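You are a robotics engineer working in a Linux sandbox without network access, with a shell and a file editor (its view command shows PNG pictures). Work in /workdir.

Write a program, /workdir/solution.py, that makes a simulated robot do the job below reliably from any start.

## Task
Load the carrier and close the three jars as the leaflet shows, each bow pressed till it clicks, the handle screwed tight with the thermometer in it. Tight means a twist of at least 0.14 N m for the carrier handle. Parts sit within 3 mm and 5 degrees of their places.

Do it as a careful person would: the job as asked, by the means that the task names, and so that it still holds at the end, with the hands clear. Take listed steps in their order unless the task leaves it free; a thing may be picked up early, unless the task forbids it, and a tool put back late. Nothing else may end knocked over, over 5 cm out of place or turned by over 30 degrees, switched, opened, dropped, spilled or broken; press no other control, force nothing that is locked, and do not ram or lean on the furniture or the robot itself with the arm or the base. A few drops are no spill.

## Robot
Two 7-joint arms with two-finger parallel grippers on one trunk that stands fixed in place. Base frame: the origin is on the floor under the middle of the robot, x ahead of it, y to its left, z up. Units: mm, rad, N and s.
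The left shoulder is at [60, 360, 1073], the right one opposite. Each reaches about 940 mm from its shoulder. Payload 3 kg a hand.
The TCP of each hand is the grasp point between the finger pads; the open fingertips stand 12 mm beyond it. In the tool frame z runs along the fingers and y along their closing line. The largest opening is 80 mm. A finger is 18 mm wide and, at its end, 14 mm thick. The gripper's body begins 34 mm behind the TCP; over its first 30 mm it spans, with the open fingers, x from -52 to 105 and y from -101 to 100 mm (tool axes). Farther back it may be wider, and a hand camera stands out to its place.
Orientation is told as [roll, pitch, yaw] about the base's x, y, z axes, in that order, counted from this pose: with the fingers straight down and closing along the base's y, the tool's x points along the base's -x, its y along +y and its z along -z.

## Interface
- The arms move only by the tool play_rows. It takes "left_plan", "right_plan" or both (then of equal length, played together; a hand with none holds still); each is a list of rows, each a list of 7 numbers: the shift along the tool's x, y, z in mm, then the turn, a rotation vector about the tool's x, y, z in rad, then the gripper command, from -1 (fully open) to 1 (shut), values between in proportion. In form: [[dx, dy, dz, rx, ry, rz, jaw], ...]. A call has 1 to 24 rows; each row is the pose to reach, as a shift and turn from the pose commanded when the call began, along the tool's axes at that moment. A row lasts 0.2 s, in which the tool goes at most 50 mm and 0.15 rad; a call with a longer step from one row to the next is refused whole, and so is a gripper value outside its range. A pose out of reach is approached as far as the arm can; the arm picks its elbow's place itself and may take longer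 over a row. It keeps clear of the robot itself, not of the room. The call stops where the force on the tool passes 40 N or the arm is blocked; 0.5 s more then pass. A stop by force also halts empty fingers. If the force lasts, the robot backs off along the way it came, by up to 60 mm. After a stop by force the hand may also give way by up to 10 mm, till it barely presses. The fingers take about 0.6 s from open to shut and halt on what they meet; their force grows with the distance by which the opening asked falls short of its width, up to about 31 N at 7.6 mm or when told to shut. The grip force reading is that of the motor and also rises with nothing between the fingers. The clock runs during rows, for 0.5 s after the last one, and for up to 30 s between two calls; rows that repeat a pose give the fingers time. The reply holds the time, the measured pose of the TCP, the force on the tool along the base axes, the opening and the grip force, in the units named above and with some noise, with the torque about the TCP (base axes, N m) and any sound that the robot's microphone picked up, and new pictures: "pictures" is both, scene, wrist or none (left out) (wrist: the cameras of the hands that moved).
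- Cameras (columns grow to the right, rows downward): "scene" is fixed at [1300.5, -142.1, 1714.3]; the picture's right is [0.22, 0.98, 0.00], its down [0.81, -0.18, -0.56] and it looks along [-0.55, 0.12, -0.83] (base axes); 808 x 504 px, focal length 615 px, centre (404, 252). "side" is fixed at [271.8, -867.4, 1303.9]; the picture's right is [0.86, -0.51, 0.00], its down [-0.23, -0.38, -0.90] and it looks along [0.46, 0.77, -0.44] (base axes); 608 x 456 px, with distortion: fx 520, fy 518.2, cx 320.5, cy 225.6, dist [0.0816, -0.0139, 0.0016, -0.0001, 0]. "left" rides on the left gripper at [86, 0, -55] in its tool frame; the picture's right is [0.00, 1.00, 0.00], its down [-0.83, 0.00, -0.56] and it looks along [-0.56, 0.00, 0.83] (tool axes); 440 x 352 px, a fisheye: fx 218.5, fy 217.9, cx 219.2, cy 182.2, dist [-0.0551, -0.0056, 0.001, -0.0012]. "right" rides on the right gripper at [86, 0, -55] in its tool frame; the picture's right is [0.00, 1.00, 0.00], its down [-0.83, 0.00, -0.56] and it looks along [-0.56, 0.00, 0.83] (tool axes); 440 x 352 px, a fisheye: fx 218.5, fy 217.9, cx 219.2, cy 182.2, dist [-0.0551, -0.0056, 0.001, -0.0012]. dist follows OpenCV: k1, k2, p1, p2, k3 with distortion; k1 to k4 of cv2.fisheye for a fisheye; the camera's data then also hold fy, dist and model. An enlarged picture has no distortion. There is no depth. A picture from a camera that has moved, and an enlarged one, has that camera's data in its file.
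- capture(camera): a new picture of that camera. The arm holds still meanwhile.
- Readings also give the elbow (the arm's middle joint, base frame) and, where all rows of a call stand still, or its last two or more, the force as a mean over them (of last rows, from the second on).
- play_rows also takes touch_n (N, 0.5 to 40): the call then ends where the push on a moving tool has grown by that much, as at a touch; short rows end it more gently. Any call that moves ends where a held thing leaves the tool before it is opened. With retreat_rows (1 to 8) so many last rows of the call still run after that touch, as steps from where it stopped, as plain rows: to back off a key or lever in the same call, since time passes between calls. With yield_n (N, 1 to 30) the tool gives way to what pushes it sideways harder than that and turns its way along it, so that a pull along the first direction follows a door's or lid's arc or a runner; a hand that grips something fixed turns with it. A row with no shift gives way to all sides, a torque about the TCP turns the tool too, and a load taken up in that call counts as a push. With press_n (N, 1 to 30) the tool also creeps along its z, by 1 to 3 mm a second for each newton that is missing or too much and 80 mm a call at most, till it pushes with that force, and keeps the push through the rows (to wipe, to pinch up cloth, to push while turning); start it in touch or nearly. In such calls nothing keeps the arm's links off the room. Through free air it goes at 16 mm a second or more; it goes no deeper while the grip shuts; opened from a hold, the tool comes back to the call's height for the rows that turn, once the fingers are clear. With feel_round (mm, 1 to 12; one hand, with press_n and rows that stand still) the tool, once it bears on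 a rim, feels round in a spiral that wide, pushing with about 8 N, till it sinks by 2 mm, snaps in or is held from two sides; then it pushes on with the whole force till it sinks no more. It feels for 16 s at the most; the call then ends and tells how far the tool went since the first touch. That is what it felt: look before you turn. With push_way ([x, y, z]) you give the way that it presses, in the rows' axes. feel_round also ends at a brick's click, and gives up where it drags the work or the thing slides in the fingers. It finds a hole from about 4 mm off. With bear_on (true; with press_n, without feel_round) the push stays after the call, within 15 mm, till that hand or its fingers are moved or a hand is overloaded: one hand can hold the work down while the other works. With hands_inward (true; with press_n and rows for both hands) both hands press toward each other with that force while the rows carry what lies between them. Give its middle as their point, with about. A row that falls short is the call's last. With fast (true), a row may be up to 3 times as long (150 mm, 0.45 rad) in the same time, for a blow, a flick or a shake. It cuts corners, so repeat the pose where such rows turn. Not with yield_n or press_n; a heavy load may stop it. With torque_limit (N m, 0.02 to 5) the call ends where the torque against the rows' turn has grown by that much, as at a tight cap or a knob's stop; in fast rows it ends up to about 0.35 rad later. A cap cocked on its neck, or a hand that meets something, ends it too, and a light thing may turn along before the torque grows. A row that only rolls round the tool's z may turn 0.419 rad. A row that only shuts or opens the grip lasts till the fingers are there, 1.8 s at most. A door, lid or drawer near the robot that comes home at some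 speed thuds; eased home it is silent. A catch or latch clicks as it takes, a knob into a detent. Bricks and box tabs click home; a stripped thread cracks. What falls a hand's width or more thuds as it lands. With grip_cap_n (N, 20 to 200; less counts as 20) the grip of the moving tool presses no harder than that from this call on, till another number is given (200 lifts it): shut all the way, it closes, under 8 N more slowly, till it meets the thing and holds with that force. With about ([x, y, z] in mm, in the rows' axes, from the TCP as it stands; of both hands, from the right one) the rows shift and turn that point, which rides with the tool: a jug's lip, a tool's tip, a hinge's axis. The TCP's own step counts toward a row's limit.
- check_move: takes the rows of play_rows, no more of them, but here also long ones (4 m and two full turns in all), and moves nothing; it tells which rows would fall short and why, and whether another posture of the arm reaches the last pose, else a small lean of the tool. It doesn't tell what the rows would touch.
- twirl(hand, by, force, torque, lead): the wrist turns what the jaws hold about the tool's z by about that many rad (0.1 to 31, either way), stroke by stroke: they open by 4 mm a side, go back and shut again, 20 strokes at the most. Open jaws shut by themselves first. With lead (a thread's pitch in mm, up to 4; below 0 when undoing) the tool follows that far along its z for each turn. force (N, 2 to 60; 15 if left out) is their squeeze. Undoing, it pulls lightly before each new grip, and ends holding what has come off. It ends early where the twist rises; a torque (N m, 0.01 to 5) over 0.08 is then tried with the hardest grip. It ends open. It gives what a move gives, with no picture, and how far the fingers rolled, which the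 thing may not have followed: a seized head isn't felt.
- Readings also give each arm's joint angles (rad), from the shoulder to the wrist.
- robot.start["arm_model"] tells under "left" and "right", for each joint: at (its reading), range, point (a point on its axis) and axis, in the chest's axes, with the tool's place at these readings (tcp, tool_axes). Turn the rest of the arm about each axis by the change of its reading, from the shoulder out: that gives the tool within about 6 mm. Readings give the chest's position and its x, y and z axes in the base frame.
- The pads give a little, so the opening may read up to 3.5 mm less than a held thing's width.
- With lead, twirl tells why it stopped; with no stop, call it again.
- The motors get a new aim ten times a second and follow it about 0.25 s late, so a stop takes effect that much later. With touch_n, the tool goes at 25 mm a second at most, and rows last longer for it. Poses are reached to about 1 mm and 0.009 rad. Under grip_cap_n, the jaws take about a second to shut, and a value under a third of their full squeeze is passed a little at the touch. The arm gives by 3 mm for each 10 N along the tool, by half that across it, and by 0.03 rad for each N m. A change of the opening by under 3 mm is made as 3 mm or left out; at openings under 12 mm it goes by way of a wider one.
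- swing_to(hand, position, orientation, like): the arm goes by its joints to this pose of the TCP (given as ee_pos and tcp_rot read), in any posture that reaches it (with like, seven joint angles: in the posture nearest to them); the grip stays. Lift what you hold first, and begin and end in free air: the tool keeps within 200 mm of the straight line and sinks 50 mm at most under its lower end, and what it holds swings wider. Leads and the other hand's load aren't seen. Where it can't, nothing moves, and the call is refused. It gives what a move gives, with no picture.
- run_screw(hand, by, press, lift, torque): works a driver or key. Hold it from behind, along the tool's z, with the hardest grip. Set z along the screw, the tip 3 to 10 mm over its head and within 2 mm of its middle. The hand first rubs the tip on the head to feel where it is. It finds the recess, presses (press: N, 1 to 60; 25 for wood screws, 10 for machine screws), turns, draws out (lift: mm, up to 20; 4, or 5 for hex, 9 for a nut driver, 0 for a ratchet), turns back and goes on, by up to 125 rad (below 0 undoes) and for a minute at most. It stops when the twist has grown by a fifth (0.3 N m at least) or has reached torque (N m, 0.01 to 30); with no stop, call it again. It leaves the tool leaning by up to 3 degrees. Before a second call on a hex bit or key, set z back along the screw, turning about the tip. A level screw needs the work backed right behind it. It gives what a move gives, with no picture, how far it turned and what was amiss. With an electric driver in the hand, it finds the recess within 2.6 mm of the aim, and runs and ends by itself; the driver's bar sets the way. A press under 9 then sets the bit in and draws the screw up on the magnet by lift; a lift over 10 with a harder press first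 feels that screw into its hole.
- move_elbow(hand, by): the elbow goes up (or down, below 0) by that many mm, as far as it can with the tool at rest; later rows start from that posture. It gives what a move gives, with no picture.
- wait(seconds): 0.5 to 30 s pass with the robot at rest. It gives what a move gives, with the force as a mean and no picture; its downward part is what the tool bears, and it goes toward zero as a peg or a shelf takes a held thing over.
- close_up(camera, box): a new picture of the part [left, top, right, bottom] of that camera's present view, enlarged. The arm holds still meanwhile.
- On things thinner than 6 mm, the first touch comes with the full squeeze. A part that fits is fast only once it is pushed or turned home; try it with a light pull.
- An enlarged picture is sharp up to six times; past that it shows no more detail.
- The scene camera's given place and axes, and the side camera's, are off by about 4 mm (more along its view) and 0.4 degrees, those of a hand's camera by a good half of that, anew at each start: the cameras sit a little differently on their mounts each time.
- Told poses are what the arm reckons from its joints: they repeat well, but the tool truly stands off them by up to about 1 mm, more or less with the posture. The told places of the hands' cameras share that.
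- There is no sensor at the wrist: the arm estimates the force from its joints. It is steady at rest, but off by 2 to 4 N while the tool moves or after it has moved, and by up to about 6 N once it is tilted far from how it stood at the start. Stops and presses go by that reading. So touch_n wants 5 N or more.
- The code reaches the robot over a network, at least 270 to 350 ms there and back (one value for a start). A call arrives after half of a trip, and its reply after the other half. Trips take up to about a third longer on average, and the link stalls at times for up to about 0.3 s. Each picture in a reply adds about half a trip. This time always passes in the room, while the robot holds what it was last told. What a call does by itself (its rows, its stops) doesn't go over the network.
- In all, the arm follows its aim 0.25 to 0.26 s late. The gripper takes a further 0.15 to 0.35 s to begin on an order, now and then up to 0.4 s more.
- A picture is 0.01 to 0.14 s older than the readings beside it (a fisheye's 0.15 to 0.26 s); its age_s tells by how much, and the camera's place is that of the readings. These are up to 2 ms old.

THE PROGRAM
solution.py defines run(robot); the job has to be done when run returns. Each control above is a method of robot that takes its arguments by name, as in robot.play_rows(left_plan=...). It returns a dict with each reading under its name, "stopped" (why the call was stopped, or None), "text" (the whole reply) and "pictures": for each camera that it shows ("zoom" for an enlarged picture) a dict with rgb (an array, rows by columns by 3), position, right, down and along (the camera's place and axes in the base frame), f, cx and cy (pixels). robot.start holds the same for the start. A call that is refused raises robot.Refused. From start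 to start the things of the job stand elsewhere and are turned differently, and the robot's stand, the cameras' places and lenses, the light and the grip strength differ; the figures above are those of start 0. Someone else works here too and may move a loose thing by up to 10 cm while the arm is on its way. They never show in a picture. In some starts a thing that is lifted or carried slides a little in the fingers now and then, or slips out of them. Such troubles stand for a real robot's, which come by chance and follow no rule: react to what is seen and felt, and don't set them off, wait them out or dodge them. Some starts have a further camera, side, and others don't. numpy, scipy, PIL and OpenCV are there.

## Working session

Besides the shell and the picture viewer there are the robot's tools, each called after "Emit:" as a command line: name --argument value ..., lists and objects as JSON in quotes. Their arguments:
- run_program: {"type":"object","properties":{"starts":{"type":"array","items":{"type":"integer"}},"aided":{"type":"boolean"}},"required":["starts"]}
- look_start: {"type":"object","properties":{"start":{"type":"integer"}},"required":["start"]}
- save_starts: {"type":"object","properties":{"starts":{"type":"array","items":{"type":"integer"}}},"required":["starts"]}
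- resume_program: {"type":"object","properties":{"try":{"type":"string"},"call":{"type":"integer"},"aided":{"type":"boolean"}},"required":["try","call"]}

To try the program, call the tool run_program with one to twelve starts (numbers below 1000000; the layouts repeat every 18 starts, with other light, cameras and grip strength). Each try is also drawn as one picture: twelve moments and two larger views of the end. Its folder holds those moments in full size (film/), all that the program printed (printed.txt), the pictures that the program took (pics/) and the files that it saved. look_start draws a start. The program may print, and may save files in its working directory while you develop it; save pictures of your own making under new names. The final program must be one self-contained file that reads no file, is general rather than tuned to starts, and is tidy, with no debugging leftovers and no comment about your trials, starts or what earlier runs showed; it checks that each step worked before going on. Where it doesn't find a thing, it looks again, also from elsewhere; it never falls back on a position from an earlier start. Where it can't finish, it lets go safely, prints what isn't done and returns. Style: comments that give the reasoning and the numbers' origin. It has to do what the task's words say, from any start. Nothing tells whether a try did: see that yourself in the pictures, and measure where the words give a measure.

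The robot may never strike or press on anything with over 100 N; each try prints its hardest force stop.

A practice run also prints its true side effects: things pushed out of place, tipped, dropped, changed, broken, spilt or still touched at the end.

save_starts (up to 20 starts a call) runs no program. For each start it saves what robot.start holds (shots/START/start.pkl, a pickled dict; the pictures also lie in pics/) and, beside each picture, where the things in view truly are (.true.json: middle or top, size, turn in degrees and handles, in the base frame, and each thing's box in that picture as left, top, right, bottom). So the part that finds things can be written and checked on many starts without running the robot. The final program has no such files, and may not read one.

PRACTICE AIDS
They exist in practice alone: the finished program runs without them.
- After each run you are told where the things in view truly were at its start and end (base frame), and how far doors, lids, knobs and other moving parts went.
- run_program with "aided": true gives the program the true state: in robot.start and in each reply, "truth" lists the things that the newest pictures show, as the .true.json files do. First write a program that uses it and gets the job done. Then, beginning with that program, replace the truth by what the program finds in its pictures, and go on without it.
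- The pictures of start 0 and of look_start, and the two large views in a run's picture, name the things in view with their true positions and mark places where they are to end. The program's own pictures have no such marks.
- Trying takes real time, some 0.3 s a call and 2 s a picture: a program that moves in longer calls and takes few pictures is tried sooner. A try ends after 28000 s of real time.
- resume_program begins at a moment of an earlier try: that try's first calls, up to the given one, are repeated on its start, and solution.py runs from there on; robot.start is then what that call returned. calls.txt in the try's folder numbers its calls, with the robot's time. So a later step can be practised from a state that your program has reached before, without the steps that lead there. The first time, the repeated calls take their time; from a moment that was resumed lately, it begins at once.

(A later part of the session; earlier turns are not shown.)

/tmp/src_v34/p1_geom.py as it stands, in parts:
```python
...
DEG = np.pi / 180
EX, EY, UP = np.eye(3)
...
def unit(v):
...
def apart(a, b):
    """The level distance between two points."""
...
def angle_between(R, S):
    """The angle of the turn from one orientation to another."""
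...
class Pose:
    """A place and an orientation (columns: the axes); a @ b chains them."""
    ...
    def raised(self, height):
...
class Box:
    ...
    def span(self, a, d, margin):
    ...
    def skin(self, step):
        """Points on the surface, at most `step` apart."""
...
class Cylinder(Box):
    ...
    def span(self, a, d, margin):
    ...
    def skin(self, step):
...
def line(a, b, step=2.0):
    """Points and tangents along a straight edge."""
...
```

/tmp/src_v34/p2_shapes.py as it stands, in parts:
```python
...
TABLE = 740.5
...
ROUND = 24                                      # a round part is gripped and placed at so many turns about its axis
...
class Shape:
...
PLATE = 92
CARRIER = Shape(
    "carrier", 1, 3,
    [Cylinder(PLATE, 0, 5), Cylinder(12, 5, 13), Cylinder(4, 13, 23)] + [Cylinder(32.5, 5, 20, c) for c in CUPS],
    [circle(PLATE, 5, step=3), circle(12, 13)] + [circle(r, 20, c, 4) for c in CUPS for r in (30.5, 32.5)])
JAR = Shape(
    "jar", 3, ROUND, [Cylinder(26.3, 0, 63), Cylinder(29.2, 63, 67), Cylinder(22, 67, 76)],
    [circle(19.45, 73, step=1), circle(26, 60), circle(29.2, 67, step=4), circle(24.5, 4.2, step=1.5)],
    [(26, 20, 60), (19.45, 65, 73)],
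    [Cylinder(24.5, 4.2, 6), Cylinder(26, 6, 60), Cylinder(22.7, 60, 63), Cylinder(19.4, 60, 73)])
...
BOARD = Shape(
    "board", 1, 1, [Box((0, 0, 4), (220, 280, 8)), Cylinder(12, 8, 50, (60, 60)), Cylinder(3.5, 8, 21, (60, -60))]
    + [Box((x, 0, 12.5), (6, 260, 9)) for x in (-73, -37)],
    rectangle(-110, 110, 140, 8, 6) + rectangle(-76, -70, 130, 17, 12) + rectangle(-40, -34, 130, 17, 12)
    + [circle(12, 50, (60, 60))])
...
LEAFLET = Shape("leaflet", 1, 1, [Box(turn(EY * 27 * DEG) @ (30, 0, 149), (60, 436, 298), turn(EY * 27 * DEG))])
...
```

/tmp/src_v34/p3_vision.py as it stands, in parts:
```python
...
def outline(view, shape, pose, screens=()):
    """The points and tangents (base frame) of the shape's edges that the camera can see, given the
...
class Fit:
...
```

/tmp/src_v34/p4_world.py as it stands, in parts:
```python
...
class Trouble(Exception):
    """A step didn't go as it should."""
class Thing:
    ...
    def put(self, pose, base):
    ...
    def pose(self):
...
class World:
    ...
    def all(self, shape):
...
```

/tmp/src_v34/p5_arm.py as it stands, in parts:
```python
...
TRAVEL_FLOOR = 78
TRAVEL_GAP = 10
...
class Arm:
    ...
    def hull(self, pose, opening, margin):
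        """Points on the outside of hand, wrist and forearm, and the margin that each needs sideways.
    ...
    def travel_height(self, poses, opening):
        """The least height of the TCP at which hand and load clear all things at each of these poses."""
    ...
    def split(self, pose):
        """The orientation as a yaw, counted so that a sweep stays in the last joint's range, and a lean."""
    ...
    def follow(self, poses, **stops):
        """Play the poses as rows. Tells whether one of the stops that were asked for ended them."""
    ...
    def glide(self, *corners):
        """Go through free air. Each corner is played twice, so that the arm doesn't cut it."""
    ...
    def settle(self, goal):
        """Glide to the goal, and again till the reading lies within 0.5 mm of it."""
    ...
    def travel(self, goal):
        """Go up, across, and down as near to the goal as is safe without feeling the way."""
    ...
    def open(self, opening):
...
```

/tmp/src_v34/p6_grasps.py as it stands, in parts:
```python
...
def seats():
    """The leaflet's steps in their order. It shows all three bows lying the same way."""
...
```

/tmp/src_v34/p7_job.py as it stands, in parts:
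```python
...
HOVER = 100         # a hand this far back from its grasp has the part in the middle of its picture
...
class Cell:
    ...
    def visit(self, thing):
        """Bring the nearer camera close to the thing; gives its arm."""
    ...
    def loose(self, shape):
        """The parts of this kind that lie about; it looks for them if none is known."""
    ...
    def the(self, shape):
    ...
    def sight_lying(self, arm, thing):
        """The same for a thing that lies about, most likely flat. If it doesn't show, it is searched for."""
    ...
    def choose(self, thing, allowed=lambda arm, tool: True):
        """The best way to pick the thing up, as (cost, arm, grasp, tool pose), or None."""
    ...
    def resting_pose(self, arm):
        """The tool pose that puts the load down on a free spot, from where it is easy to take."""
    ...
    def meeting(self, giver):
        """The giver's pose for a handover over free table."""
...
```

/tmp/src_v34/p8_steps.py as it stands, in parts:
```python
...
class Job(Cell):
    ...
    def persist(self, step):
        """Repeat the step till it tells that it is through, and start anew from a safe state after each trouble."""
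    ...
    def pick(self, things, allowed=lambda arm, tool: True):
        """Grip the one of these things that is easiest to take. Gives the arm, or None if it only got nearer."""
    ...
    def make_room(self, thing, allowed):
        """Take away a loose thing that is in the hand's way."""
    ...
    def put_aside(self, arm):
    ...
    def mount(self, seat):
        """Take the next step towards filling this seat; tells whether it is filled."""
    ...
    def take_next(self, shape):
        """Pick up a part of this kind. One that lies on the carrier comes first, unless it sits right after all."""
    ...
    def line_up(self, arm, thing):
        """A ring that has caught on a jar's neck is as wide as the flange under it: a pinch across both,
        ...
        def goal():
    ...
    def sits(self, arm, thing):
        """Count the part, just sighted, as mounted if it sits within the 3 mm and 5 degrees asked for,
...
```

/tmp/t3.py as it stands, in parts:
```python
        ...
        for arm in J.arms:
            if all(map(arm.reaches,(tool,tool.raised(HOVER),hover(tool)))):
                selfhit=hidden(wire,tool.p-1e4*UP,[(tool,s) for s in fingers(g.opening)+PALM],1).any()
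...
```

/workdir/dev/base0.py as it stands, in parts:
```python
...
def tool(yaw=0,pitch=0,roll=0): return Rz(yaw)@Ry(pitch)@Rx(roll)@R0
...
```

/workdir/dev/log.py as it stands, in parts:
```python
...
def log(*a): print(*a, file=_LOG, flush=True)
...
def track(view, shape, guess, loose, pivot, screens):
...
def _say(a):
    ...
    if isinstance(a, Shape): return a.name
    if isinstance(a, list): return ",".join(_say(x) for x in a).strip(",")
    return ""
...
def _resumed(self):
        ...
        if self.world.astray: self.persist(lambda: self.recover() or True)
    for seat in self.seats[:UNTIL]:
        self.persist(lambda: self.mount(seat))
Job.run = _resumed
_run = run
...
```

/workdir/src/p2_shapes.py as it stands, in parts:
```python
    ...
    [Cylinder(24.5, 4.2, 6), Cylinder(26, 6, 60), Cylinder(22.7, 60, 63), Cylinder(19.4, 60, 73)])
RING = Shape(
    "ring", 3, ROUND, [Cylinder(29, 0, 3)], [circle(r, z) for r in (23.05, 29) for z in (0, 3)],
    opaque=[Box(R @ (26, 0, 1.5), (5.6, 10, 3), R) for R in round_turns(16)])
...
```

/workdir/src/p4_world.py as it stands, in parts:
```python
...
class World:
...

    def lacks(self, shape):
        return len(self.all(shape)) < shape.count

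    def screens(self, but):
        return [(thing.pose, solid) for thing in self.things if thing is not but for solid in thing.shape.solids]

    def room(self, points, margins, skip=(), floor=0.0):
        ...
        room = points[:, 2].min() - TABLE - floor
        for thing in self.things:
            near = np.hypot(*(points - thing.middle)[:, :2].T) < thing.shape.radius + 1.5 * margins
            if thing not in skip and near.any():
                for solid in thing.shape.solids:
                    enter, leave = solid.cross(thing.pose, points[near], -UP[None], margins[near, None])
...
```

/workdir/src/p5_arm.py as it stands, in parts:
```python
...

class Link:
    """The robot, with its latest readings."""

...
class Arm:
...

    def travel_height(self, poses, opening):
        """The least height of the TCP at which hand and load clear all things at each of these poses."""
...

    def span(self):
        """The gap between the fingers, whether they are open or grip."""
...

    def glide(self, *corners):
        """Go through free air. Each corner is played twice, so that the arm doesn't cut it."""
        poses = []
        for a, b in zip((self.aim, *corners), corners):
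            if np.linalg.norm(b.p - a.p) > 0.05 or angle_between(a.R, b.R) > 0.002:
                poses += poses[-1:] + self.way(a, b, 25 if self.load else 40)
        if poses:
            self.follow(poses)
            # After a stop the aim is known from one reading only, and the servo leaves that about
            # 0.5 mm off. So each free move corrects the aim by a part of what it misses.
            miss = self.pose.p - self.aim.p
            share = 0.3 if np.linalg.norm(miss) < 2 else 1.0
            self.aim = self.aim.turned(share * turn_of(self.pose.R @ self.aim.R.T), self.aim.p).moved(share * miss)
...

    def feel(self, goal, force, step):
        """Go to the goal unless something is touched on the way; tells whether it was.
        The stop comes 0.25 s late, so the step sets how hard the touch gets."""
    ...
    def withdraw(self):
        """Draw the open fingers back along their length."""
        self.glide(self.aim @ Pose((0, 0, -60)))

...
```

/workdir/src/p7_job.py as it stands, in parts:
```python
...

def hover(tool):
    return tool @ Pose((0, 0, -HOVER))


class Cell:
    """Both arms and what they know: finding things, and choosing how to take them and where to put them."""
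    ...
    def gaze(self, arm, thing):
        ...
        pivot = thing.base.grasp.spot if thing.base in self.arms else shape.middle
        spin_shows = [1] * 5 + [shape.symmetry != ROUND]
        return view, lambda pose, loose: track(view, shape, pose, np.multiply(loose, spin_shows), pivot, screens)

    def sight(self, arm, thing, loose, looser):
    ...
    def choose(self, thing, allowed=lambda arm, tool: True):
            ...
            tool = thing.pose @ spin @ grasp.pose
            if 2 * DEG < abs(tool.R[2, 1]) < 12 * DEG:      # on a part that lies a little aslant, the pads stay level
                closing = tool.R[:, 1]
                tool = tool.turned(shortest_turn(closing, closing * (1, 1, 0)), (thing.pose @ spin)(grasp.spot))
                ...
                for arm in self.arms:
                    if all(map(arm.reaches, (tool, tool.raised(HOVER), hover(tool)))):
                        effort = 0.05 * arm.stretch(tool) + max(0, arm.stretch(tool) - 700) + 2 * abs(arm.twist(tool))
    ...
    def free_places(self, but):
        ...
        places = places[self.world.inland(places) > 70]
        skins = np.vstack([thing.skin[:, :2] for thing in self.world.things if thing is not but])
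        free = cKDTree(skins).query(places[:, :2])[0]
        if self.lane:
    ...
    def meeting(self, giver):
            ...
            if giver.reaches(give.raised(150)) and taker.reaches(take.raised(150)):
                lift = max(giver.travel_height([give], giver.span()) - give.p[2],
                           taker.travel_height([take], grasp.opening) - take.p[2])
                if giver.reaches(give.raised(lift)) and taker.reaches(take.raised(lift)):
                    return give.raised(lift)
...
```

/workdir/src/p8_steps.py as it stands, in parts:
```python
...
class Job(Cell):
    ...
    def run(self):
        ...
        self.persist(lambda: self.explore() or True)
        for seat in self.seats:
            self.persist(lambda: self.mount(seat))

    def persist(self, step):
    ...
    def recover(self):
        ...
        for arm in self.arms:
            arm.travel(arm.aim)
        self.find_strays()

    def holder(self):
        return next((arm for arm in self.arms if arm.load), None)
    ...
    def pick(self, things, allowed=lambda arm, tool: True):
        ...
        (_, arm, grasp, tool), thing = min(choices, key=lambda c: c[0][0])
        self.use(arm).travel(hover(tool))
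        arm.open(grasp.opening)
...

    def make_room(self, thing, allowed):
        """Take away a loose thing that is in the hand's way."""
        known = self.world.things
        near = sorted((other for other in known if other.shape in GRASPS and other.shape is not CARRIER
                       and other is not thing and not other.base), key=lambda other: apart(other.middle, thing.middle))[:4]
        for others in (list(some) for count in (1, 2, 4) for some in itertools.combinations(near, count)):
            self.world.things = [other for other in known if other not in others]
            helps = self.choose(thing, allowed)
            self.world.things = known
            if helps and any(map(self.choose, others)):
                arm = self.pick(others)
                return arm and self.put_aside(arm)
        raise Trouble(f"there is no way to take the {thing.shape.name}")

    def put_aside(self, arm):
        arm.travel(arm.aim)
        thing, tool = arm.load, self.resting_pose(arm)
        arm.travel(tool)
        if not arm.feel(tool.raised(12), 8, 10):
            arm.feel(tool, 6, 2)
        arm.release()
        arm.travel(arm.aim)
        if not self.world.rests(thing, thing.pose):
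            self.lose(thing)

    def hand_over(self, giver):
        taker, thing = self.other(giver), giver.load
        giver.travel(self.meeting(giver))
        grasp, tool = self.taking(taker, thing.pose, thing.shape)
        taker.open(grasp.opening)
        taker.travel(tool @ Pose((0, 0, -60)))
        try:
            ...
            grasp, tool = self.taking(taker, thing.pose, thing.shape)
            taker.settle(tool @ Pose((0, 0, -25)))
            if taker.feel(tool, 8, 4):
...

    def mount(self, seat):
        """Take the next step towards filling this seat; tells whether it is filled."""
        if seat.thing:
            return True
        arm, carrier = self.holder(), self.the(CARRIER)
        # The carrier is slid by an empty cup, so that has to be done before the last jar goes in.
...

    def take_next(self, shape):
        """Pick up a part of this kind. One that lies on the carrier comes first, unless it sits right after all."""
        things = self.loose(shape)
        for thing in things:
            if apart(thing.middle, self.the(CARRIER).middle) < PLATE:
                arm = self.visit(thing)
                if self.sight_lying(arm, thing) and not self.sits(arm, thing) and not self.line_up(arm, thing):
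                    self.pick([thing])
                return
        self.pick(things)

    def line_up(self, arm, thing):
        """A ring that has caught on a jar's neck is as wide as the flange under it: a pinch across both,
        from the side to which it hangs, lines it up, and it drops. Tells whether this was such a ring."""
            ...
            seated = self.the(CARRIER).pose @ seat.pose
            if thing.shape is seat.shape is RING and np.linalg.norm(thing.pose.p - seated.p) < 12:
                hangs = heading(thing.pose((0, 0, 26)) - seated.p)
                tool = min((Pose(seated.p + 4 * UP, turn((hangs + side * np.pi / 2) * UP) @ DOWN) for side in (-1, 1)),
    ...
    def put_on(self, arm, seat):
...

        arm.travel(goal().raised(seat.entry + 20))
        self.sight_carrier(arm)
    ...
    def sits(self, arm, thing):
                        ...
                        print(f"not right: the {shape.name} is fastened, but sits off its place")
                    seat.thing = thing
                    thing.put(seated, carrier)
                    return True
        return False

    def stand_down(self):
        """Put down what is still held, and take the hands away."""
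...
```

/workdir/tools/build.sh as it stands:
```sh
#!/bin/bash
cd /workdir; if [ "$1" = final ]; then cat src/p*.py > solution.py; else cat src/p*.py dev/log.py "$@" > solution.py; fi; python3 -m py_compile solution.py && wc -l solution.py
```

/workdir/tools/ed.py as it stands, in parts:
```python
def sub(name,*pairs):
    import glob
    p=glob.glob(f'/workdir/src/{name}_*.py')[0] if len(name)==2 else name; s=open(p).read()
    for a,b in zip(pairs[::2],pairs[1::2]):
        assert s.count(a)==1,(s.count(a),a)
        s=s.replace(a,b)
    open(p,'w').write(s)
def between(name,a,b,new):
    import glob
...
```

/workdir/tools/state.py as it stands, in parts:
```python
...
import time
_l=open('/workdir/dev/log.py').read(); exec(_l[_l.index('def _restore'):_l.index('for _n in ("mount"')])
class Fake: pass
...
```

```bash
cd /workdir && python3 /tmp/t3.py 035_start37/s0215 ring; grep -n "line_up" -A12 runs/0{25,30,31,32,33,34,35}*/log.txt | grep -E "line_up|TROUBLE| ring loose" | cut -c1-190 | head -60
```

```text
[731.   30.2 817.5] [-0.09 -0.33  0.94] [693.  -1. 752.] [('carrier', [693.0, -1.0, 752.0]), ('ring', [710.0, -55.0, 814.0]), ('ring', [638.0, 11.0, 814.0]), ('jar', [710.0, -55.0, 783.0]), ('jar', [731.0, 40.0, 783.0]), ('jar', [638.0, 11.0, 783.0])]
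709
(np.float64(1.1), 'fing 2.6', '', 'left', 2, 'lean 20', [712.0, 47.0, 821.0], [-0.94, 0.34, 0.03])
(np.float64(1.1), 'fing 2.6', '', 'left', 2, 'lean 20', [712.0, 47.0, 821.0], [0.94, -0.34, -0.03])
(np.float64(1.1), 'fing 2.6', '', 'left', 2, 'lean 20', [757.0, 31.0, 820.0], [-0.94, 0.33, 0.02])
(np.float64(1.1), 'fing 2.6', '', 'left', 2, 'lean 20', [757.0, 31.0, 820.0], [0.94, -0.33, -0.02])
(np.float64(1.4), 'fing 2.9', '', 'left', 2, 'lean 21', [756.0, 37.0, 822.0], [-0.99, 0.09, -0.07])
(np.float64(1.4), 'fing 2.9', '', 'left', 2, 'lean 21', [756.0, 37.0, 822.0], [0.99, -0.09, 0.07])
(np.float64(1.4), 'fing 2.9', '', 'left', 2, 'lean 30', [712.0, 47.0, 821.0], [-0.94, 0.34, 0.03])
(np.float64(1.4), 'fing 2.9', '', 'left', 2, 'lean 30', [712.0, 47.0, 821.0], [0.94, -0.34, -0.03])
(np.float64(1.4), 'fing 2.9', '', 'left', 2, 'lean 30', [757.0, 31.0, 820.0], [-0.94, 0.33, 0.02])
(np.float64(1.4), 'fing 2.9', '', 'left', 2, 'lean 30', [757.0, 31.0, 820.0], [0.94, -0.33, -0.02])
(np.float64(1.5), 'fing 3.0', '', 'left', 2, 'lean 21', [708.0, 42.0, 819.0], [-0.99, 0.11, -0.06])
(np.float64(1.5), 'fing 3.0', '', 'left', 2, 'lean 21', [708.0, 42.0, 819.0], [0.99, -0.11, 0.06])
runs/030_start23/log.txt:225:line_up left ring@[699.0, 78.0, 818.0]
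runs/030_start23/log.txt-233-  v056 ring loose=[1.5, 1.5, 1.0, 1.0, 1.0, 0.0] m=0.97/1.0 at=[697.6, 79.9, 814.1] d=[-0.7, 1.5, -0.2] rot=[0.0, 0.0, -0.0] 0.1s
runs/031_start10/log.txt:597:line_up left bow@[669.0, 79.0, 747.0]
runs/031_start10/log.txt:612:line_up left bow@[667.0, 80.0, 750.0]
runs/031_start10/log.txt:629:line_up left bow@[667.0, 79.0, 750.0]
runs/031_start10/log.txt:645:line_up left bow@[667.0, 80.0, 750.0]
runs/031_start10/log.txt:661:line_up left bow@[667.0, 80.0, 750.0]
runs/031_start10/log.txt:677:line_up left bow@[667.0, 80.0, 750.0]
runs/031_start10/log.txt:687:line_up left bow@[669.0, 79.0, 747.0]
runs/031_start10/log.txt:699:line_up left bow@[669.0, 79.0, 747.0]
runs/031_start10/log.txt:714:line_up left bow@[667.0, 80.0, 750.0]
runs/031_start10/log.txt:730:line_up left bow@[667.0, 79.0, 750.0]
runs/031_start10/log.txt:746:line_up left bow@[667.0, 80.0, 750.0]
runs/031_start10/log.txt:762:line_up left bow@[667.0, 80.0, 750.0]
runs/031_start10/log.txt:794:line_up left bow@[670.0, 77.0, 747.0]
runs/031_start10/log.txt-803-TROUBLE in make_room after c545: there is no way to take the bow
runs/031_start10/log.txt:812:line_up left bow@[669.0, 78.0, 750.0]
runs/031_start10/log.txt:847:line_up left bow@[671.0, 79.0, 750.0]
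runs/031_start10/log.txt:862:line_up left bow@[671.0, 79.0, 750.0]
runs/031_start10/log.txt:877:line_up left bow@[670.0, 79.0, 750.0]
runs/031_start2/log.txt:333:line_up right jar@[713.0, -36.0, 798.0]
runs/031_start6/log.txt:372:line_up right ring@[707.0, -65.0, 817.0]
runs/031_start6/log.txt-380-  v076 ring loose=[1.5, 1.5, 1.0, 1.0, 1.0, 0.0] m=0.93/1.0 at=[706.5, -66.0, 813.5] d=[-0.5, -1.1, -0.2] rot=[-0.0, 0.0, -0.0] 0.2s
runs/031_start6/log.txt:607:line_up right lid@[610.0, -60.0, 752.0]
runs/031_start6/log.txt:644:line_up right lid@[615.0, -62.0, 752.0]
runs/032_start4/log.txt:110:line_up right jar@[647.0, -41.0, 799.0]
runs/033_start1/log.txt:340:line_up right ring@[759.0, -64.0, 754.0]
runs/033_start1/log.txt-344-  v075 ring loose=[4.0, 4.0, 4.0, 6.0, 6.0, 0.0] m=0.98/1.0 at=[759.1, -64.1, 754.0] d=[0.0, 0.0, 0.2] rot=[0.0, 0.0, -0.0] 0.9s
runs/033_start1/log.txt-346-TROUBLE in make_room after c246: there is no way to take the ring
runs/033_start1/log.txt-350-  v076 ring loose=[4.0, 4.0, 4.0, 6.0, 6.0, 0.0] m=0.98/1.0 at=[759.1, -64.0, 754.1] d=[-0.1, 0.0, 0.1] rot=[-0.0, -0.0, 0.0] 1.0s
runs/033_start1/log.txt:352:line_up right ring@[759.0, -64.0, 754.0]
runs/033_start1/log.txt-356-  v078 ring loose=[4.0, 4.0, 4.0, 6.0, 6.0, 0.0] m=0.99/1.0 at=[759.1, -64.1, 754.1] d=[-0.0, -0.0, 0.0] rot=[0.0, 0.1, -0.0] 0.9s
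runs/033_start1/log.txt-358-TROUBLE in make_room after c251: there is no way to take the ring
runs/033_start1/log.txt:395:line_up left lid@[642.0, 72.0, 752.0]
runs/033_start2/log.txt:492:line_up right ring@[636.0, -55.0, 773.0]
runs/033_start2/log.txt-496-  v091 ring loose=[4.0, 4.0, 4.0, 6.0, 6.0, 0.0] m=0.96/1.0 at=[635.5, -55.1, 773.4] d=[-0.1, -0.2, 0.1] rot=[-0.1, 0.0, -0.1] 1.0s
runs/033_start2/log.txt-498-TROUBLE in make_room after c354: there is no way to take the ring
runs/033_start2/log.txt-502-  v092 ring loose=[4.0, 4.0, 4.0, 6.0, 6.0, 0.0] m=0.96/1.0 at=[635.7, -55.0, 773.0] d=[0.2, 0.1, -0.4] rot=[-0.0, 0.0, -0.0] 1.0s
runs/033_start2/log.txt:504:line_up right ring@[636.0, -55.0, 773.0]
runs/033_start2/log.txt-508-  v094 ring loose=[4.0, 4.0, 4.0, 6.0, 6.0, 0.0] m=0.95/1.0 at=[635.5, -55.0, 773.4] d=[-0.2, 0.1, 0.4] rot=[0.0, 0.0, 0.0] 1.0s
runs/033_start2/log.txt-510-TROUBLE in make_room after c359: there is no way to take the ring
runs/033_start2/log.txt-514-  v095 ring loose=[4.0, 4.0, 4.0, 6.0, 6.0, 0.0] m=0.95/1.0 at=[635.8, -55.0, 773.3] d=[0.2, 0.0, -0.1] rot=[-0.0, 0.0, 0.0] 1.0s
runs/033_start2/log.txt:516:line_up right ring@[636.0, -55.0, 773.0]
runs/033_start2/log.txt-520-  v097 ring loose=[4.0, 4.0, 4.0, 6.0, 6.0, 0.0] m=0.96/1.0 at=[635.5, -55.1, 773.2] d=[-0.3, -0.1, -0.1] rot=[-0.0, 0.0, -0.0] 1.0s
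runs/033_start2/log.txt-522-TROUBLE in make_room after c364: there is no way to take the ring
runs/033_start2/log.txt-526-  v098 ring loose=[4.0, 4.0, 4.0, 6.0, 6.0, 0.0] m=0.96/1.0 at=[635.5, -55.1, 773.2] d=[0.1, -0.0, -0.0] rot=[-0.0, 0.0, 0.0] 1.1s
runs/033_start2/log.txt:528:line_up right ring@[636.0, -55.0, 773.0]
runs/033_start2/log.txt-532-  v100 ring loose=[4.0, 4.0, 4.0, 6.0, 6.0, 0.0] m=0.95/1.0 at=[635.5, -55.1, 773.2] d=[-0.1, 0.0, -0.0] rot=[0.0, -0.0, -0.0] 1.0s
runs/033_start2/log.txt-534-TROUBLE in make_room after c369: there is no way to take the ring
runs/033_start2/log.txt-538-  v101 ring loose=[4.0, 4.0, 4.0, 6.0, 6.0, 0.0] m=0.94/1.0 at=[635.4, -55.2, 773.3] d=[-0.0, -0.1, 0.1] rot=[-0.0, 0.0, -0.0] 1.0s
runs/033_start2/log.txt:540:line_up right ring@[635.0, -55.0, 773.0]
runs/033_start2/log.txt-544-  v103 ring loose=[4.0, 4.0, 4.0, 6.0, 6.0, 0.0] m=0.95/1.0 at=[635.4, -55.2, 773.3] d=[-0.0, -0.0, -0.0] rot=[0.0, -0.0, 0.0] 1.0s
runs/033_start2/log.txt-546-TROUBLE in make_room after c374: there is no way to take the ring
runs/033_start2/log.txt-550-  v104 ring loose=[4.0, 4.0, 4.0, 6.0, 6.0, 0.0] m=0.95/1.0 at=[635.4, -55.1, 773.3] d=[0.0, 0.0, -0.0] rot=[-0.0, 0.0, -0.0] 1.1s
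runs/033_start2/log.txt:552:line_up right ring@[635.0, -55.0, 773.0]
runs/033_start2/log.txt-556-  v106 ring loose=[4.0, 4.0, 4.0, 6.0, 6.0, 0.0] m=0.95/1.0 at=[635.5, -55.0, 773.3] d=[0.1, 0.2, -0.0] rot=[0.0, -0.0, 0.0] 1.1s
runs/033_start2/log.txt-558-TROUBLE in make_room after c379: there is no way to take the ring
runs/033_start2/log.txt-562-  v107 ring loose=[4.0, 4.0, 4.0, 6.0, 6.0, 0.0] m=0.96/1.0 at=[635.4, -55.2, 773.2] d=[-0.1, -0.3, -0.0] rot=[-0.0, 0.0, 0.0] 1.1s
runs/033_start2/log.txt:564:line_up right ring@[635.0, -55.0, 773.0]
runs/033_start2/log.txt-568-  v109 ring loose=[4.0, 4.0, 4.0, 6.0, 6.0, 0.0] m=0.94/1.0 at=[635.6, -55.0, 773.3] d=[0.1, 0.2, 0.1] rot=[0.1, -0.0, -0.0] 1.0s
```

```bash
cd /workdir && cp -r src /tmp/src_v35 && cat > /tmp/e1.py <<'EOF'
exec(open('/workdir/tools/ed.py').read())
# 1. bare flange
sub('p7', '''        spin_shows = [1] * 5 + [shape.symmetry != ROUND]
        return view, lambda pose, loose: track(view, shape, pose, np.multiply(loose, spin_shows), pivot, screens)
''', '''
        def fit_from(pose, loose):
            fit = track(view, shape, pose, np.multiply(loose, [1] * 5 + [shape.symmetry != ROUND]), pivot, screens)
            # A jar's bare flange shows up to two thirds of a ring's outline.
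            on_flange = any(np.linalg.norm(fit.pose.p - jar.pose(FLANGE)) < 5 for jar in self.world.all(JAR))
            return Fit(pose) if shape is RING and on_flange and fit.match < 0.72 else fit

        return view, fit_from
''',
'''            if 2 * DEG < abs(tool.R[2, 1]) < 12 * DEG:      # on a part that lies a little aslant, the pads stay level
''', '''            # On a part that lies a little aslant, the pads stay level; a ring's wall easily turns into line.
            if 2 * DEG < abs(tool.R[2, 1]) < (25 if thing.shape is RING else 12) * DEG:
''',
'''        skins = np.vstack([thing.skin[:, :2] for thing in self.world.things if thing is not but])
''', '''        skins = np.vstack([thing.skin[:, :2] for thing in self.world.others([but])])
''')
sub('p2', '''RING = Shape(
''', '''FLANGE = 67 * UP
RING = Shape(
''')
# 2. line_up
sub('p8', '''            if thing.shape is seat.shape is RING and np.linalg.norm(thing.pose.p - seated.p) < 12:
''', '''            # One that hangs over the flange's edge would rather be flipped off by the pinch.
            if (thing.shape is seat.shape is RING and np.linalg.norm(thing.pose.p - seated.p) < 12
                    and (apart(thing.pose.p, seated.p) < 5 or not self.choose(thing))):
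''')
# 4. wedged parts
sub('p4', '''    def screens(self, but):
        return [(thing.pose, solid) for thing in self.things if thing is not but for solid in thing.shape.solids]
''', '''    def others(self, but):
        """All things but these, and but a ring that rides on one of these jars."""
        jars = [jar for jar in self.all(JAR) if jar in but]
        return [thing for thing in self.things if thing not in but and thing.base not in jars]

    def screens(self, but):
        return [(thing.pose, solid) for thing in self.others([but]) for solid in thing.shape.solids]
''',
'''        for thing in self.things:
            near = np.hypot(*(points - thing.middle)[:, :2].T) < thing.shape.radius + 1.5 * margins
            if thing not in skip and near.any():
''', '''        for thing in self.others(skip):
            near = np.hypot(*(points - thing.middle)[:, :2].T) < thing.shape.radius + 1.5 * margins
            if near.any():
''',
'''    def lacks(self, shape):
''', '''    def parts(self):
        """The things that go on the carrier."""
        return [thing for thing in self.things if thing.shape not in (CARRIER, BOARD, LEAFLET)]

    def lacks(self, shape):
''')
between('p8', '''    def make_room(self, thing, allowed):''', '''    def put_aside(self, arm):''', '''    def make_room(self, thing, allowed):
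        """Take away what is in the hand's way: a loose part, or a jar in the carrier that has no lid yet."""
        known = self.world.things
        near = sorted((other for other in self.world.parts() if other is not thing
                       and (not other.base or other.shape is JAR and len(self.pile(other)) < 3)),
                      key=lambda other: apart(other.middle, thing.middle))[:4]
        for others in (list(some) for count in (1, 2, 4) for some in itertools.combinations(near, count)):
            self.world.things = self.world.others(others + [seat.thing for other in others for seat in self.pile(other)])
            helps = self.choose(thing, allowed)
            self.world.things = known
            for other in others if helps else ():
                for seat in self.pile(other):
                    seat.thing.put(seat.thing.pose, None if seat.thing is other else other)
                    seat.thing = None
            if helps and any(map(self.choose, others)):
                arm = self.pick(others)
                return arm and self.put_aside(arm)
        raise Trouble(f"there is no way to take the {thing.shape.name}")

    def pile(self, thing):
        """For a jar in the carrier, its seat and the filled ones over it."""
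        return [seat for seat in self.seats if thing.base and seat.thing and apart(seat.thing.middle, thing.middle) < 1]

''')
sub('p8', '''        for seat in self.seats:
            self.persist(lambda: self.mount(seat))
''', '''        for count in range(len(self.seats)):
            self.persist(lambda: self.mount(self.seats[:count + 1]))
''',
'''    def mount(self, seat):
        """Take the next step towards filling this seat; tells whether it is filled."""
        if seat.thing:
            return True
''', '''    def mount(self, wanted):
        """Take the next step towards filling these seats, in their order; tells whether all are filled."""
        seat = next((seat for seat in wanted if not seat.thing), None)
        if not seat:
            return True
''')
between('p8', '''    def take_next(self, shape):''', '''    def line_up(self, arm, thing):''', '''    def take_next(self, shape):
        """Pick up a part of this kind. Any that lies on the carrier comes first, unless it sits right after all.
        Of those, jars come last, as one may be due to make room for the others."""
        things, middle = self.loose(shape), self.the(CARRIER).middle
        aboard = [thing for thing in self.world.parts() if not thing.base and apart(thing.middle, middle) < PLATE]
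        if not aboard:
            return self.pick(things)
        thing = min(aboard, key=lambda thing: thing.shape is JAR)
        arm = self.visit(thing)
        if self.sight_lying(arm, thing) and not self.sits(arm, thing) and not self.line_up(arm, thing):
            self.pick([thing])

''')
sub('p8', '''                    seat.thing = thing
                    thing.put(seated, carrier)
''', '''                    seat.thing = thing
                    thing.put(seated, carrier)
                    for rider in self.world.things:     # a ring that has come along on a jar needs a look of its own
                        if rider.base is thing:
                            rider.put(rider.pose, None)
''')
sub('/workdir/dev/log.py', '''    for seat in self.seats[:UNTIL]:
        self.persist(lambda: self.mount(seat))
''', '''    for count in range(len(self.seats[:UNTIL])):
        self.persist(lambda: self.mount(self.seats[:count + 1]))
''', '''    if isinstance(a, list): return''', '''    if isinstance(a, list) and a and isinstance(a[0], Seat): return ""
    if isinstance(a, list): return''')
EOF
python3 /tmp/e1.py && tools/build.sh && cat tools/sim.py
```

```text
1907 solution.py
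# planner-only simulator: python tools/sim.py FIRST LAST [moves] [drops] ; env V=1 verbose, C=1 collision check
import os; os.environ['OMP_NUM_THREADS']=os.environ['OPENBLAS_NUM_THREADS']='1'
exec(open('/workdir/tools/wide.py').read().split('if __name__')[0])
import io, contextlib, traceback
V=os.environ.get('V'); CHECK=os.environ.get('C')
START=pickle.load(open('/workdir/shots/0/start.pkl','rb'))
BASE={}
for d in sorted(glob.glob('/workdir/runs/0[23]*_start*')):
    ds=sorted(glob.glob(d+'/s0*.pkl'))
    if ds and int(ds[0][-8:-4])<45: BASE[int(d.split('start')[1])%18]=ds[0]
def gap(a,b): return cKDTree(a.skin[:,:2]).query(b.skin[:,:2])[0].min() if apart(a.middle,b.middle)<a.shape.radius+b.shape.radius+60 else 99
class Sim:
    class Refused(Exception): pass
    def __init__(s,seed,moves,drops):
        s.rng=r=np.random.default_rng(seed); s.start=dict(START); s.notes=[]; s.calls=0
        d=pickle.load(open(BASE[sorted(BASE)[seed%len(BASE)]],'rb')); s.W=W=World(); W.top=d['top']
        T=[Thing(SH[n],Pose(*o)) for n,_,o in d['things']]; W.things=[t for t in T if t.shape not in (JAR,LID,BOW)]
        s.car=c=W.all(CARRIER)[0]; c.put(c.pose.turned(r.uniform(0,7)*UP,c.pose.p),None)
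        for t in T:
            if t.shape in (JAR,LID,BOW):
                for k in range(9999):
                    p=np.array([r.uniform(570,950),c.middle[1]+r.uniform(-110,500),0])
                    if min(np.hypot(p[0]-60,p[1]-360),np.hypot(p[0]-60,p[1]+360))>r.uniform(840,895): continue
                    t.put(t.pose.turned(r.uniform(0,7)*UP,t.middle).moved((p-t.middle)*(1,1,0)),None)
                    if all(gap(t,o)>28 for o in W.things) and apart(t.middle,c.middle)>PLATE: break
                W.things.append(t)
            elif t.shape in (HANDLE,THERMOMETER) and r.random()<.6:
                at=t.middle
                while s.land(t,at,120,usual=True,clear=25) or np.hypot(t.middle[0]-60,t.middle[1]+360)>885: pass
        s.moves=set(r.integers(0,18,moves)); s.drops=set(r.integers(0,18,drops)); s.picks=0; s.fall=None
        s.pose={}; s.width={'left':80,'right':80}; s.held={}
    def land(s,t,at,spread,usual=False,clear=1,lo=0):
        r=s.rng; W=s.W; board=W.all(BOARD)[0]
        for k in range(999):
            ly=LYING[t.shape][0 if usual or r.random()<.6 else r.integers(len(LYING[t.shape]))]
            R=turn(r.uniform(0,7)*UP)@ly.rests[-1 if r.random()<.5 or t.shape is THERMOMETER else 0]
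            p=at*(1,1,0)+level(r.uniform(0,7))*r.uniform(lo,spread+k/5)+900*UP
            t.put(Pose(p-R@t.shape.middle,R),None)
            t.put(t.pose.raised(-W.room(t.skin,np.zeros(len(t.skin)),[t])),None); low=t.skin[:,2].min()-TABLE
            if W.inland(t.middle[None])[0]>25 and (low<1 or low<(18 if t.shape is RING else 9) and np.abs(board.pose.local(t.middle)[:2]/(110,140)).max()<1 or 4<low<6 and apart(t.middle,s.car.middle)<85) and (clear<2 or all(gap(t,o)>clear for o in W.things if o is not t and (o is not board or low<1))): return
    def true(s,t,pose=None):
        p=(pose or t.pose)(t.shape.middle); return min(s.W.all(t.shape),key=lambda o:np.linalg.norm(o.middle-p))
    def reply(s,**k):
        s.calls+=1; R=dict(stopped=None,text='snap'); R.update(k)
        for h,P in s.pose.items():
            R[h+'_ee_pos']=P.p; R[h+'_tcp_rot']=Rotation.from_matrix(P.R@DOWN).as_euler('xyz'); R[h+'_gripper_width']=s.width[h]; R[h+'_joint angles']=[0]*7
        return R
    def play_rows(s,**k):
        h='left' if 'left_plan' in k else 'right'; arm=s.J.arms[h=='right']; P0=arm.aim; last=P0
        for i,row in enumerate(k[h+'_plan']):
            P=P0@Pose(row[:3],turn(np.array(row[3:6])))
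            if np.linalg.norm(P.p-last.p)>50 or angle_between(P.R,last.R)>.15: s.note('long row')
            if arm.stretch(P)>722: s.note('stretch %.0f'%arm.stretch(P))
            if abs(arm.twist(P))>165*DEG or abs(arm.twist(P)-arm.twist(last))>1: s.note('twist')
            last=s.pose[h]=P; t=s.held.get(h)
            if t: t[0].put(P@t[1],None)
            if CHECK and 'touch_n' not in k:
                a=s.W.room(*arm.hull(P,round(s.width[h]),0),[x[0] for x in s.held.values()]+[s.true(arm.load) if arm.load else s.last])
                if a<-1: s.note('hand hits %.0f at %s'%(a,np.round(P.p)))
            if t and s.fall is not None and len(s.held)==1 and t[0].shape is not CARRIER:
                s.fall-=1
                if s.fall<0 and t[0].skin[:,2].min()>TABLE+25:
                    s.fall=None; del s.held[h]; s.width[h]=0; s.land(t[0],t[0].middle,30 if t[0].shape in (LID,RING) else 100)
                    s.note('drop %s %s z%s'%(t[0].shape.name,np.round(t[0].middle),np.round(t[0].pose.R[2,2],1)),1); return s.reply(stopped='left the tool')
        o=(1-row[6])*40
        if o>0:
            s.width[h]=o; t=s.held.pop(h,None)
            if t and not any(x[0] is t[0] for x in s.held.values()):
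                t=t[0]; C=s.J.world.all(CARRIER)[0].pose
                if t.shape is not CARRIER and apart(t.middle,s.car.middle)<70:
                    seat=min((x for x in s.J.seats if x.shape is t.shape),key=lambda x:apart(C(x.pose.p),t.middle)); t.put(t.shape.spun_like(C@seat.pose,t.pose.R),s.car)
                else:
                    rest=s.W.rests(t,t.pose)
                    if rest: t.put(rest[0],None)
                    else: s.note('topple',1); s.land(t,t.middle,25,usual=True)
        return s.reply()
    def note(s,x,ok=0):
        if V: print('   !',x,file=sys.stderr)
        x=x if ok else 'BAD '+x
        if not any(n[:12]==x[:12] for n in s.notes) or ok: s.notes.append(x)
    last=None
S=None
def _gaze(self,arm,thing):
    def fit(pose,loose):
        t=S.true(thing,pose); P=thing.shape.spun_like(t.pose,pose.R)
        return Fit(P,.9,1) if np.linalg.norm(t.middle-pose(thing.shape.middle))<12 and thing.shape.askew(P,pose)<.3 else Fit(pose,.1,1)
    return None,fit
Cell.gaze=_gaze; Arm.snap=lambda self,box:Fake(); Cell.calibrate=lambda self,arm:[self.use(arm).travel(self.lookout(arm,self.the(CARRIER).middle,y*arm.side)) for y in (0,-90,-180)]
Fake.camera=Pose()
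def _furn(self,views): self.top=S.W.top; self.things=[t for t in self.things if t.shape is not LEAFLET]+[Thing(LEAFLET,t.pose) for t in S.W.all(LEAFLET)]
World.find_furniture=_furn
World.sightings=lambda self,views,shape,ways,but=None:[] if but else [t.pose for t in S.W.all(shape)]
_grip=Arm.grip
def grip(self,thing,grasp):
    t=S.true(thing); S.last=t; S.width[self.name]=grasp.width; _grip(self,thing,grasp); S.held[self.name]=(t,self.pose.inv()@t.pose)
Arm.grip=grip
_co=Job.centre_on
def co(self,arm,thing):
    n=S.picks; S.picks+=1; t=S.true(thing); S.last=t
    if V: print('pick',arm.name,thing.shape.name,np.round(thing.middle),'lean %.0f'%(lean_of(arm.aim)/DEG),file=sys.stderr)
    if n in S.moves and thing.shape is not CARRIER and not t.base:
        S.land(t,t.middle,100,usual=True,clear=12,lo=50); S.note('move %s %s'%(t.shape.name,np.round(t.middle)),1)
    if n in S.drops: S.fall=int(S.rng.choice([2,3,3,4,4,6,10,14]))
    _co(self,arm,thing)
Job.centre_on=co
Job.insert=lambda self,arm,tool,entry:arm.feel(tool,6,2)
Job.tighten=lambda self,arm,grasp:True
Sim.twirl=lambda s,**k:s.reply(stopped='twist')
def one(seed,moves,drops):
    global S
    S=Sim(seed,moves,drops); J=S.J=Job(S); S.pose={a.name:a.pose for a in J.arms}; out=io.StringIO(); t0=time.time()
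    with contextlib.redirect_stdout(sys.stdout if V else out):
        try: J.run(); res='ok'
        except Trouble as t: res='FAIL'
        except Exception: res='CRASH '+traceback.format_exc()[-300:]
    said=list(dict.fromkeys(l[7:] for l in out.getvalue().split('\n') if l and 'slipped' not in l and 'between' not in l))
    if res!='ok':
        sh=next(x.shape for x in J.seats if not x.thing); C=J.world.all(CARRIER)[0]
        said+=['%s r%.0f dc%.0f z%.0f up%.1f'%(t.shape.name,min(apart(t.middle,a.shoulder) for a in J.arms),apart(t.middle,C.middle),t.middle[2],t.pose.R[2,2]) for t in J.world.all(sh) if not t.base]
    print(seed,res,S.calls,'picks',S.picks,'%.0fs'%(time.time()-t0),S.notes,said,flush=True); return J
if __name__=='__main__' and len(sys.argv)>2:
    a=[int(x) for x in sys.argv[1:]]+[0,0]
    for seed in range(a[0],a[1]+1): one(seed,a[2],a[3])
```

```bash
cd /workdir && cat > /tmp/e2.py <<'EOF'
exec(open('/workdir/tools/ed.py').read())
between('p5', '''    def travel_height(self, poses, opening):''', '''    def span(self):''', '''    def travel_height(self, poses, opening, floor=TRAVEL_FLOOR):
        """The least height of the TCP at which hand and load clear all things at each of these poses."""
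        flats = [pose.raised(-pose.p[2]) for pose in poses]
        points, margins = (np.concatenate(x) for x in zip(*(self.hull(flat, opening, 16) for flat in flats)))
        room = self.world.room(points, margins, [self.load], floor)
        if self.load:
            points = np.vstack([(flat @ self.load.offset)(self.load.shape.skin[::3]) for flat in flats])
            room = min(room, self.world.room(points, np.full(len(points), 16.0), [self.load], min(floor, TRAVEL_FLOOR / 2)))
        return TRAVEL_GAP - room

    def low_height(self, pose, opening):
        """The same, but over a floor only as high as the parts that someone may have moved there (by 100 mm)."""
        near = [thing for thing in self.world.parts() if not thing.base and apart(thing.middle, pose.p) < 250]
        tallest = max([thing.skin[:, 2].max() - TABLE for thing in near] + [15])
        return self.travel_height([pose], opening, TRAVEL_FLOOR if self.world.lacks(JAR) else min(tallest, TRAVEL_FLOOR))

''')
between('p5', '''    def glide(self, *corners):''', '''            # After a stop the aim''', '''    def glide(self, *corners):
        """Go through free air. A sharp corner is played twice, so that the arm doesn't cut it."""
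        poses = [self.aim]
        for corner in corners:
            leg = corner.p - poses[-1].p
            if np.linalg.norm(leg) > 0.05 or angle_between(poses[-1].R, corner.R) > 0.002:
                if len(poses) > 1 and unit(leg) @ unit(poses[-1].p - poses[-2].p) < 0.7:
                    poses.append(poses[-1])
                poses += self.way(poses[-1], corner, 25 if self.load else 40)
        if len(poses) > 1:
            self.follow(poses[1:])
''')
sub('p5', '''    def feel(self, goal, force, step):
''', '''    def carry(self, goal):
        """The same with a load. That goes no higher than it has to, so that it doesn't bounce far if it slips:
        up and down once, by ramps that begin a step ahead of what they clear."""
        way = [self.aim] + self.way(self.aim, goal, 19)
        needs = np.array([self.low_height(pose, self.span()) for pose in way])
        hill = np.minimum(np.maximum.accumulate(needs), np.maximum.accumulate(needs[::-1])[::-1])
        steps = np.abs(np.subtract.outer(range(len(way)), range(len(way))))
        heights = (hill - 16 * np.maximum(steps - 1, 0)).max(1)
        self.glide(*(pose.raised(max(0, z - pose.p[2])) for pose, z in zip(way + [goal], [*heights, needs[-1]])))

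    def feel(self, goal, force, step):
''')
sub('p7', '''                lift = max(giver.travel_height([give], giver.span()) - give.p[2],
                           taker.travel_height([take], grasp.opening) - take.p[2])
''', '''                lift = max(giver.low_height(give, giver.span()) - give.p[2], taker.low_height(take, grasp.opening) - take.p[2],
                           taker.travel_height([drawn_back(take)], grasp.opening) - drawn_back(take).p[2])
''')
sub('p5', '''class Link:
''', '''def drawn_back(tool, by=60):
    return tool @ Pose((0, 0, -by))


class Link:
''', '''        self.glide(self.aim @ Pose((0, 0, -60)))''', '''        self.glide(drawn_back(self.aim))''')
sub('p7', '''

def hover(tool):
    return tool @ Pose((0, 0, -HOVER))
''', '', '''tool.raised(HOVER), hover(tool))''', '''tool.raised(HOVER), drawn_back(tool, HOVER))''')
sub('p8', '''travel(hover(tool))''', '''travel(drawn_back(tool, HOVER))''',
 '''taker.travel(tool @ Pose((0, 0, -60)))''', '''taker.travel(drawn_back(tool))''',
 '''taker.settle(tool @ Pose((0, 0, -25)))''', '''taker.settle(drawn_back(tool, 25))''',
 '''        arm.travel(arm.aim)
        thing, tool = arm.load, self.resting_pose(arm)
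        arm.travel(tool)
''', '''        arm.carry(arm.aim)
        thing, tool = arm.load, self.resting_pose(arm)
        arm.carry(tool)
''', '''giver.travel(self.meeting(giver))''', '''giver.carry(self.meeting(giver))''',
'''arm.travel(goal().raised(seat.entry + 20))''', '''arm.carry(goal().raised(seat.entry + 20))''')
EOF
python3 /tmp/e2.py && tools/build.sh && sed -i 's/hover(tool)/drawn_back(tool,HOVER)/' /tmp/t3.py && grep -n "hover(" -r tools dev | head; (C=1 timeout 500 python3 tools/sim.py 0 11 1 1 > /tmp/a.txt 2>&1 &) ; C=1 timeout 500 python3 tools/sim.py 12 23 1 1 > /tmp/b.txt 2>&1; sleep 20; cut -c1-260 /tmp/a.txt /tmp/b.txt
```

```text
1926 solution.py
0 ok 341 picks 22 14s ['move jar [718. 225. 778.]', 'drop lid [ 660. -556.  747.] z1.0'] []
1 ok 346 picks 22 13s ['drop jar [648. 179. 778.] z1.0', 'move lid [850. 282. 747.]'] []
2 ok 347 picks 22 15s ['move ring [ 637. -222.  750.]', 'drop handle [ 833. -471.  755.] z0.0'] []
3 ok 316 picks 20 11s ['drop bow [734. 238. 746.] z0.0', 'move handle [ 834. -452.  755.]'] []
4 ok 301 picks 19 11s ['move lid [736. 493. 747.]', 'drop bow [832. 329. 760.] z1.0'] []
5 ok 317 picks 20 13s ['move ring [ 703. -162.  759.]', 'drop bow [698. 609. 746.] z0.0'] []
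6 FAIL 442 picks 19 14s ['drop jar [ 670. -614.  778.] z1.0', 'move ring [ 700. -335.  759.]'] ['no handle is to be seen']
7 ok 296 picks 19 12s ['move jar [715. 270. 778.]', 'drop lid [807. 219. 747.] z1.0'] []
8 ok 316 picks 20 14s ['move lid [ 671. -615.  747.]', 'drop handle [811. -20. 755.] z0.0'] []
9 ok 318 picks 20 15s ['move jar [859. 180. 778.]', 'drop lid [ 584. -156.  747.] z1.0'] []
10 FAIL 465 picks 21 30s ['drop ring [759. -14. 747.] z1.0', 'BAD hand hits -22 at [690. -45. 805.]', 'move lid [948. 408. 747.]'] ['no handle is to be seen']
12 FAIL 90 picks 6 7s ['move jar [966. 244. 778.]'] ['there is no way to take the jar', 'jar r913 dc382 z778 up1.0']
13 ok 326 picks 21 12s ['move lid [883. 263. 747.]', 'drop lid [767. 206. 747.] z1.0'] []
14 ok 292 picks 18 12s ['move jar [ 900. -235.  778.]', 'drop lid [621.  66. 747.] z1.0'] []
15 ok 304 picks 19 12s ['move lid [684. 259. 747.]', 'drop bow [786. 229. 746.] z0.0'] []
16 ok 320 picks 20 11s ['BAD hand hits -4 at [680. 158. 864.]', 'drop bow [728. 163. 746.] z0.0', 'move handle [ 787. -324.  763.]'] []
17 ok 332 picks 21 15s ['move jar [632. 465. 778.]', 'drop ring [ 742. -160.  742.] z1.0'] []
18 ok 335 picks 21 14s ['drop bow [784. 222. 762.] z-0.9', 'topple'] []
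19 ok 342 picks 22 14s ['move lid [919. 201. 747.]', 'drop bow [561. 539. 762.] z-0.9', 'topple', 'BAD hand hits -2 at [660. 238. 858.]'] []
20 ok 331 picks 21 15s ['drop jar [ 611. -184.  778.] z1.0', 'move lid [921. 401. 747.]'] []
21 ok 279 picks 17 12s ['move ring [ 582. -186.  759.]'] []
22 ok 314 picks 20 13s ['drop jar [774.  95. 778.] z1.0', 'move lid [699. 144. 747.]'] []
23 ok 286 picks 17 12s ['drop ring [ 661. -136.  759.] z1.0'] []
```

```bash
cd /workdir && grep -n "def carry" src/p5_arm.py && cat > /tmp/t4.py <<'EOF'
import sys; sys.argv=sys.argv[:1]+[]; 
exec(open('/workdir/tools/sim.py').read().split("if __name__=='__main__'")[0])
_n=Sim.note
def note(s,x,ok=0):
    if x.startswith('hand hits'):
        st=[f.name for f in traceback.extract_stack()][4:-2]
        print(x,st, [(a.name,a.load and a.load.shape.name) for a in s.J.arms])
    _n(s,x,ok)
Sim.note=note
_o=contextlib.redirect_stdout
contextlib.redirect_stdout=lambda f:_o(sys.stdout)
for seed in (16,19,10): one(seed,1,1)
EOF
C=1 python3 /tmp/t4.py 2>&1 | cut -c1-220 | head -40
```

```text
200:    def carry(self, goal):
hand hits -4 at [680. 158. 864.] ['<lambda>', 'mount', 'hand_over', 'withdraw', 'glide', 'follow', 'call'] [('left', 'bow'), ('right', None)]
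again: the bow slipped from the left hand
again: the handle isn't between the fingers
16 ok 320 picks 20 11s ['BAD hand hits -4 at [680. 158. 864.]', 'drop bow [728. 163. 746.] z0.0', 'move handle [ 787. -324.  763.]'] []
again: the lid isn't between the fingers
again: the bow slipped from the left hand
hand hits -2 at [660. 238. 858.] ['<lambda>', 'mount', 'hand_over', 'withdraw', 'glide', 'follow', 'call'] [('left', 'thermometer'), ('right', None)]
19 ok 342 picks 22 12s ['move lid [919. 201. 747.]', 'drop bow [561. 539. 762.] z-0.9', 'topple', 'BAD hand hits -2 at [660. 238. 858.]'] []
again: the ring slipped from the right hand
hand hits -22 at [690. -45. 805.] ['<lambda>', 'mount', 'take_next', 'pick', 'make_room', 'pick', 'grip', 'grip', 'open', 'follow', 'call'] [('left', None), ('right', None)]
hand hits -41 at [785. -11. 761.] ['<lambda>', 'mount', 'take_next', 'pick', 'grip', 'grip', 'open', 'follow', 'call'] [('left', None), ('right', None)]
hand hits -22 at [785. -11. 780.] ['<lambda>', 'mount', 'put_aside', 'carry', 'glide', 'follow', 'call'] [('left', None), ('right', 'ring')]
hand hits -3 at [785. -11. 799.] ['<lambda>', 'mount', 'put_aside', 'carry', 'glide', 'follow', 'call'] [('left', None), ('right', 'ring')]
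hand hits -6 at [690. -45. 822.] ['<lambda>', 'mount', 'put_on', 'settle', 'glide', 'follow', 'call'] [('left', None), ('right', 'jar')]
hand hits -25 at [690. -45. 803.] ['<lambda>', 'mount', 'put_on', 'release', 'open', 'follow', 'call'] [('left', None), ('right', None)]
again: the lid isn't between the fingers
again: no handle is to be seen
again: no handle is to be seen
again: no handle is to be seen
again: no handle is to be seen
again: no handle is to be seen
again: no handle is to be seen
again: no handle is to be seen
again: no handle is to be seen
10 FAIL 465 picks 21 26s ['drop ring [759. -14. 747.] z1.0', 'BAD hand hits -22 at [690. -45. 805.]', 'move lid [948. 408. 747.]'] []
```

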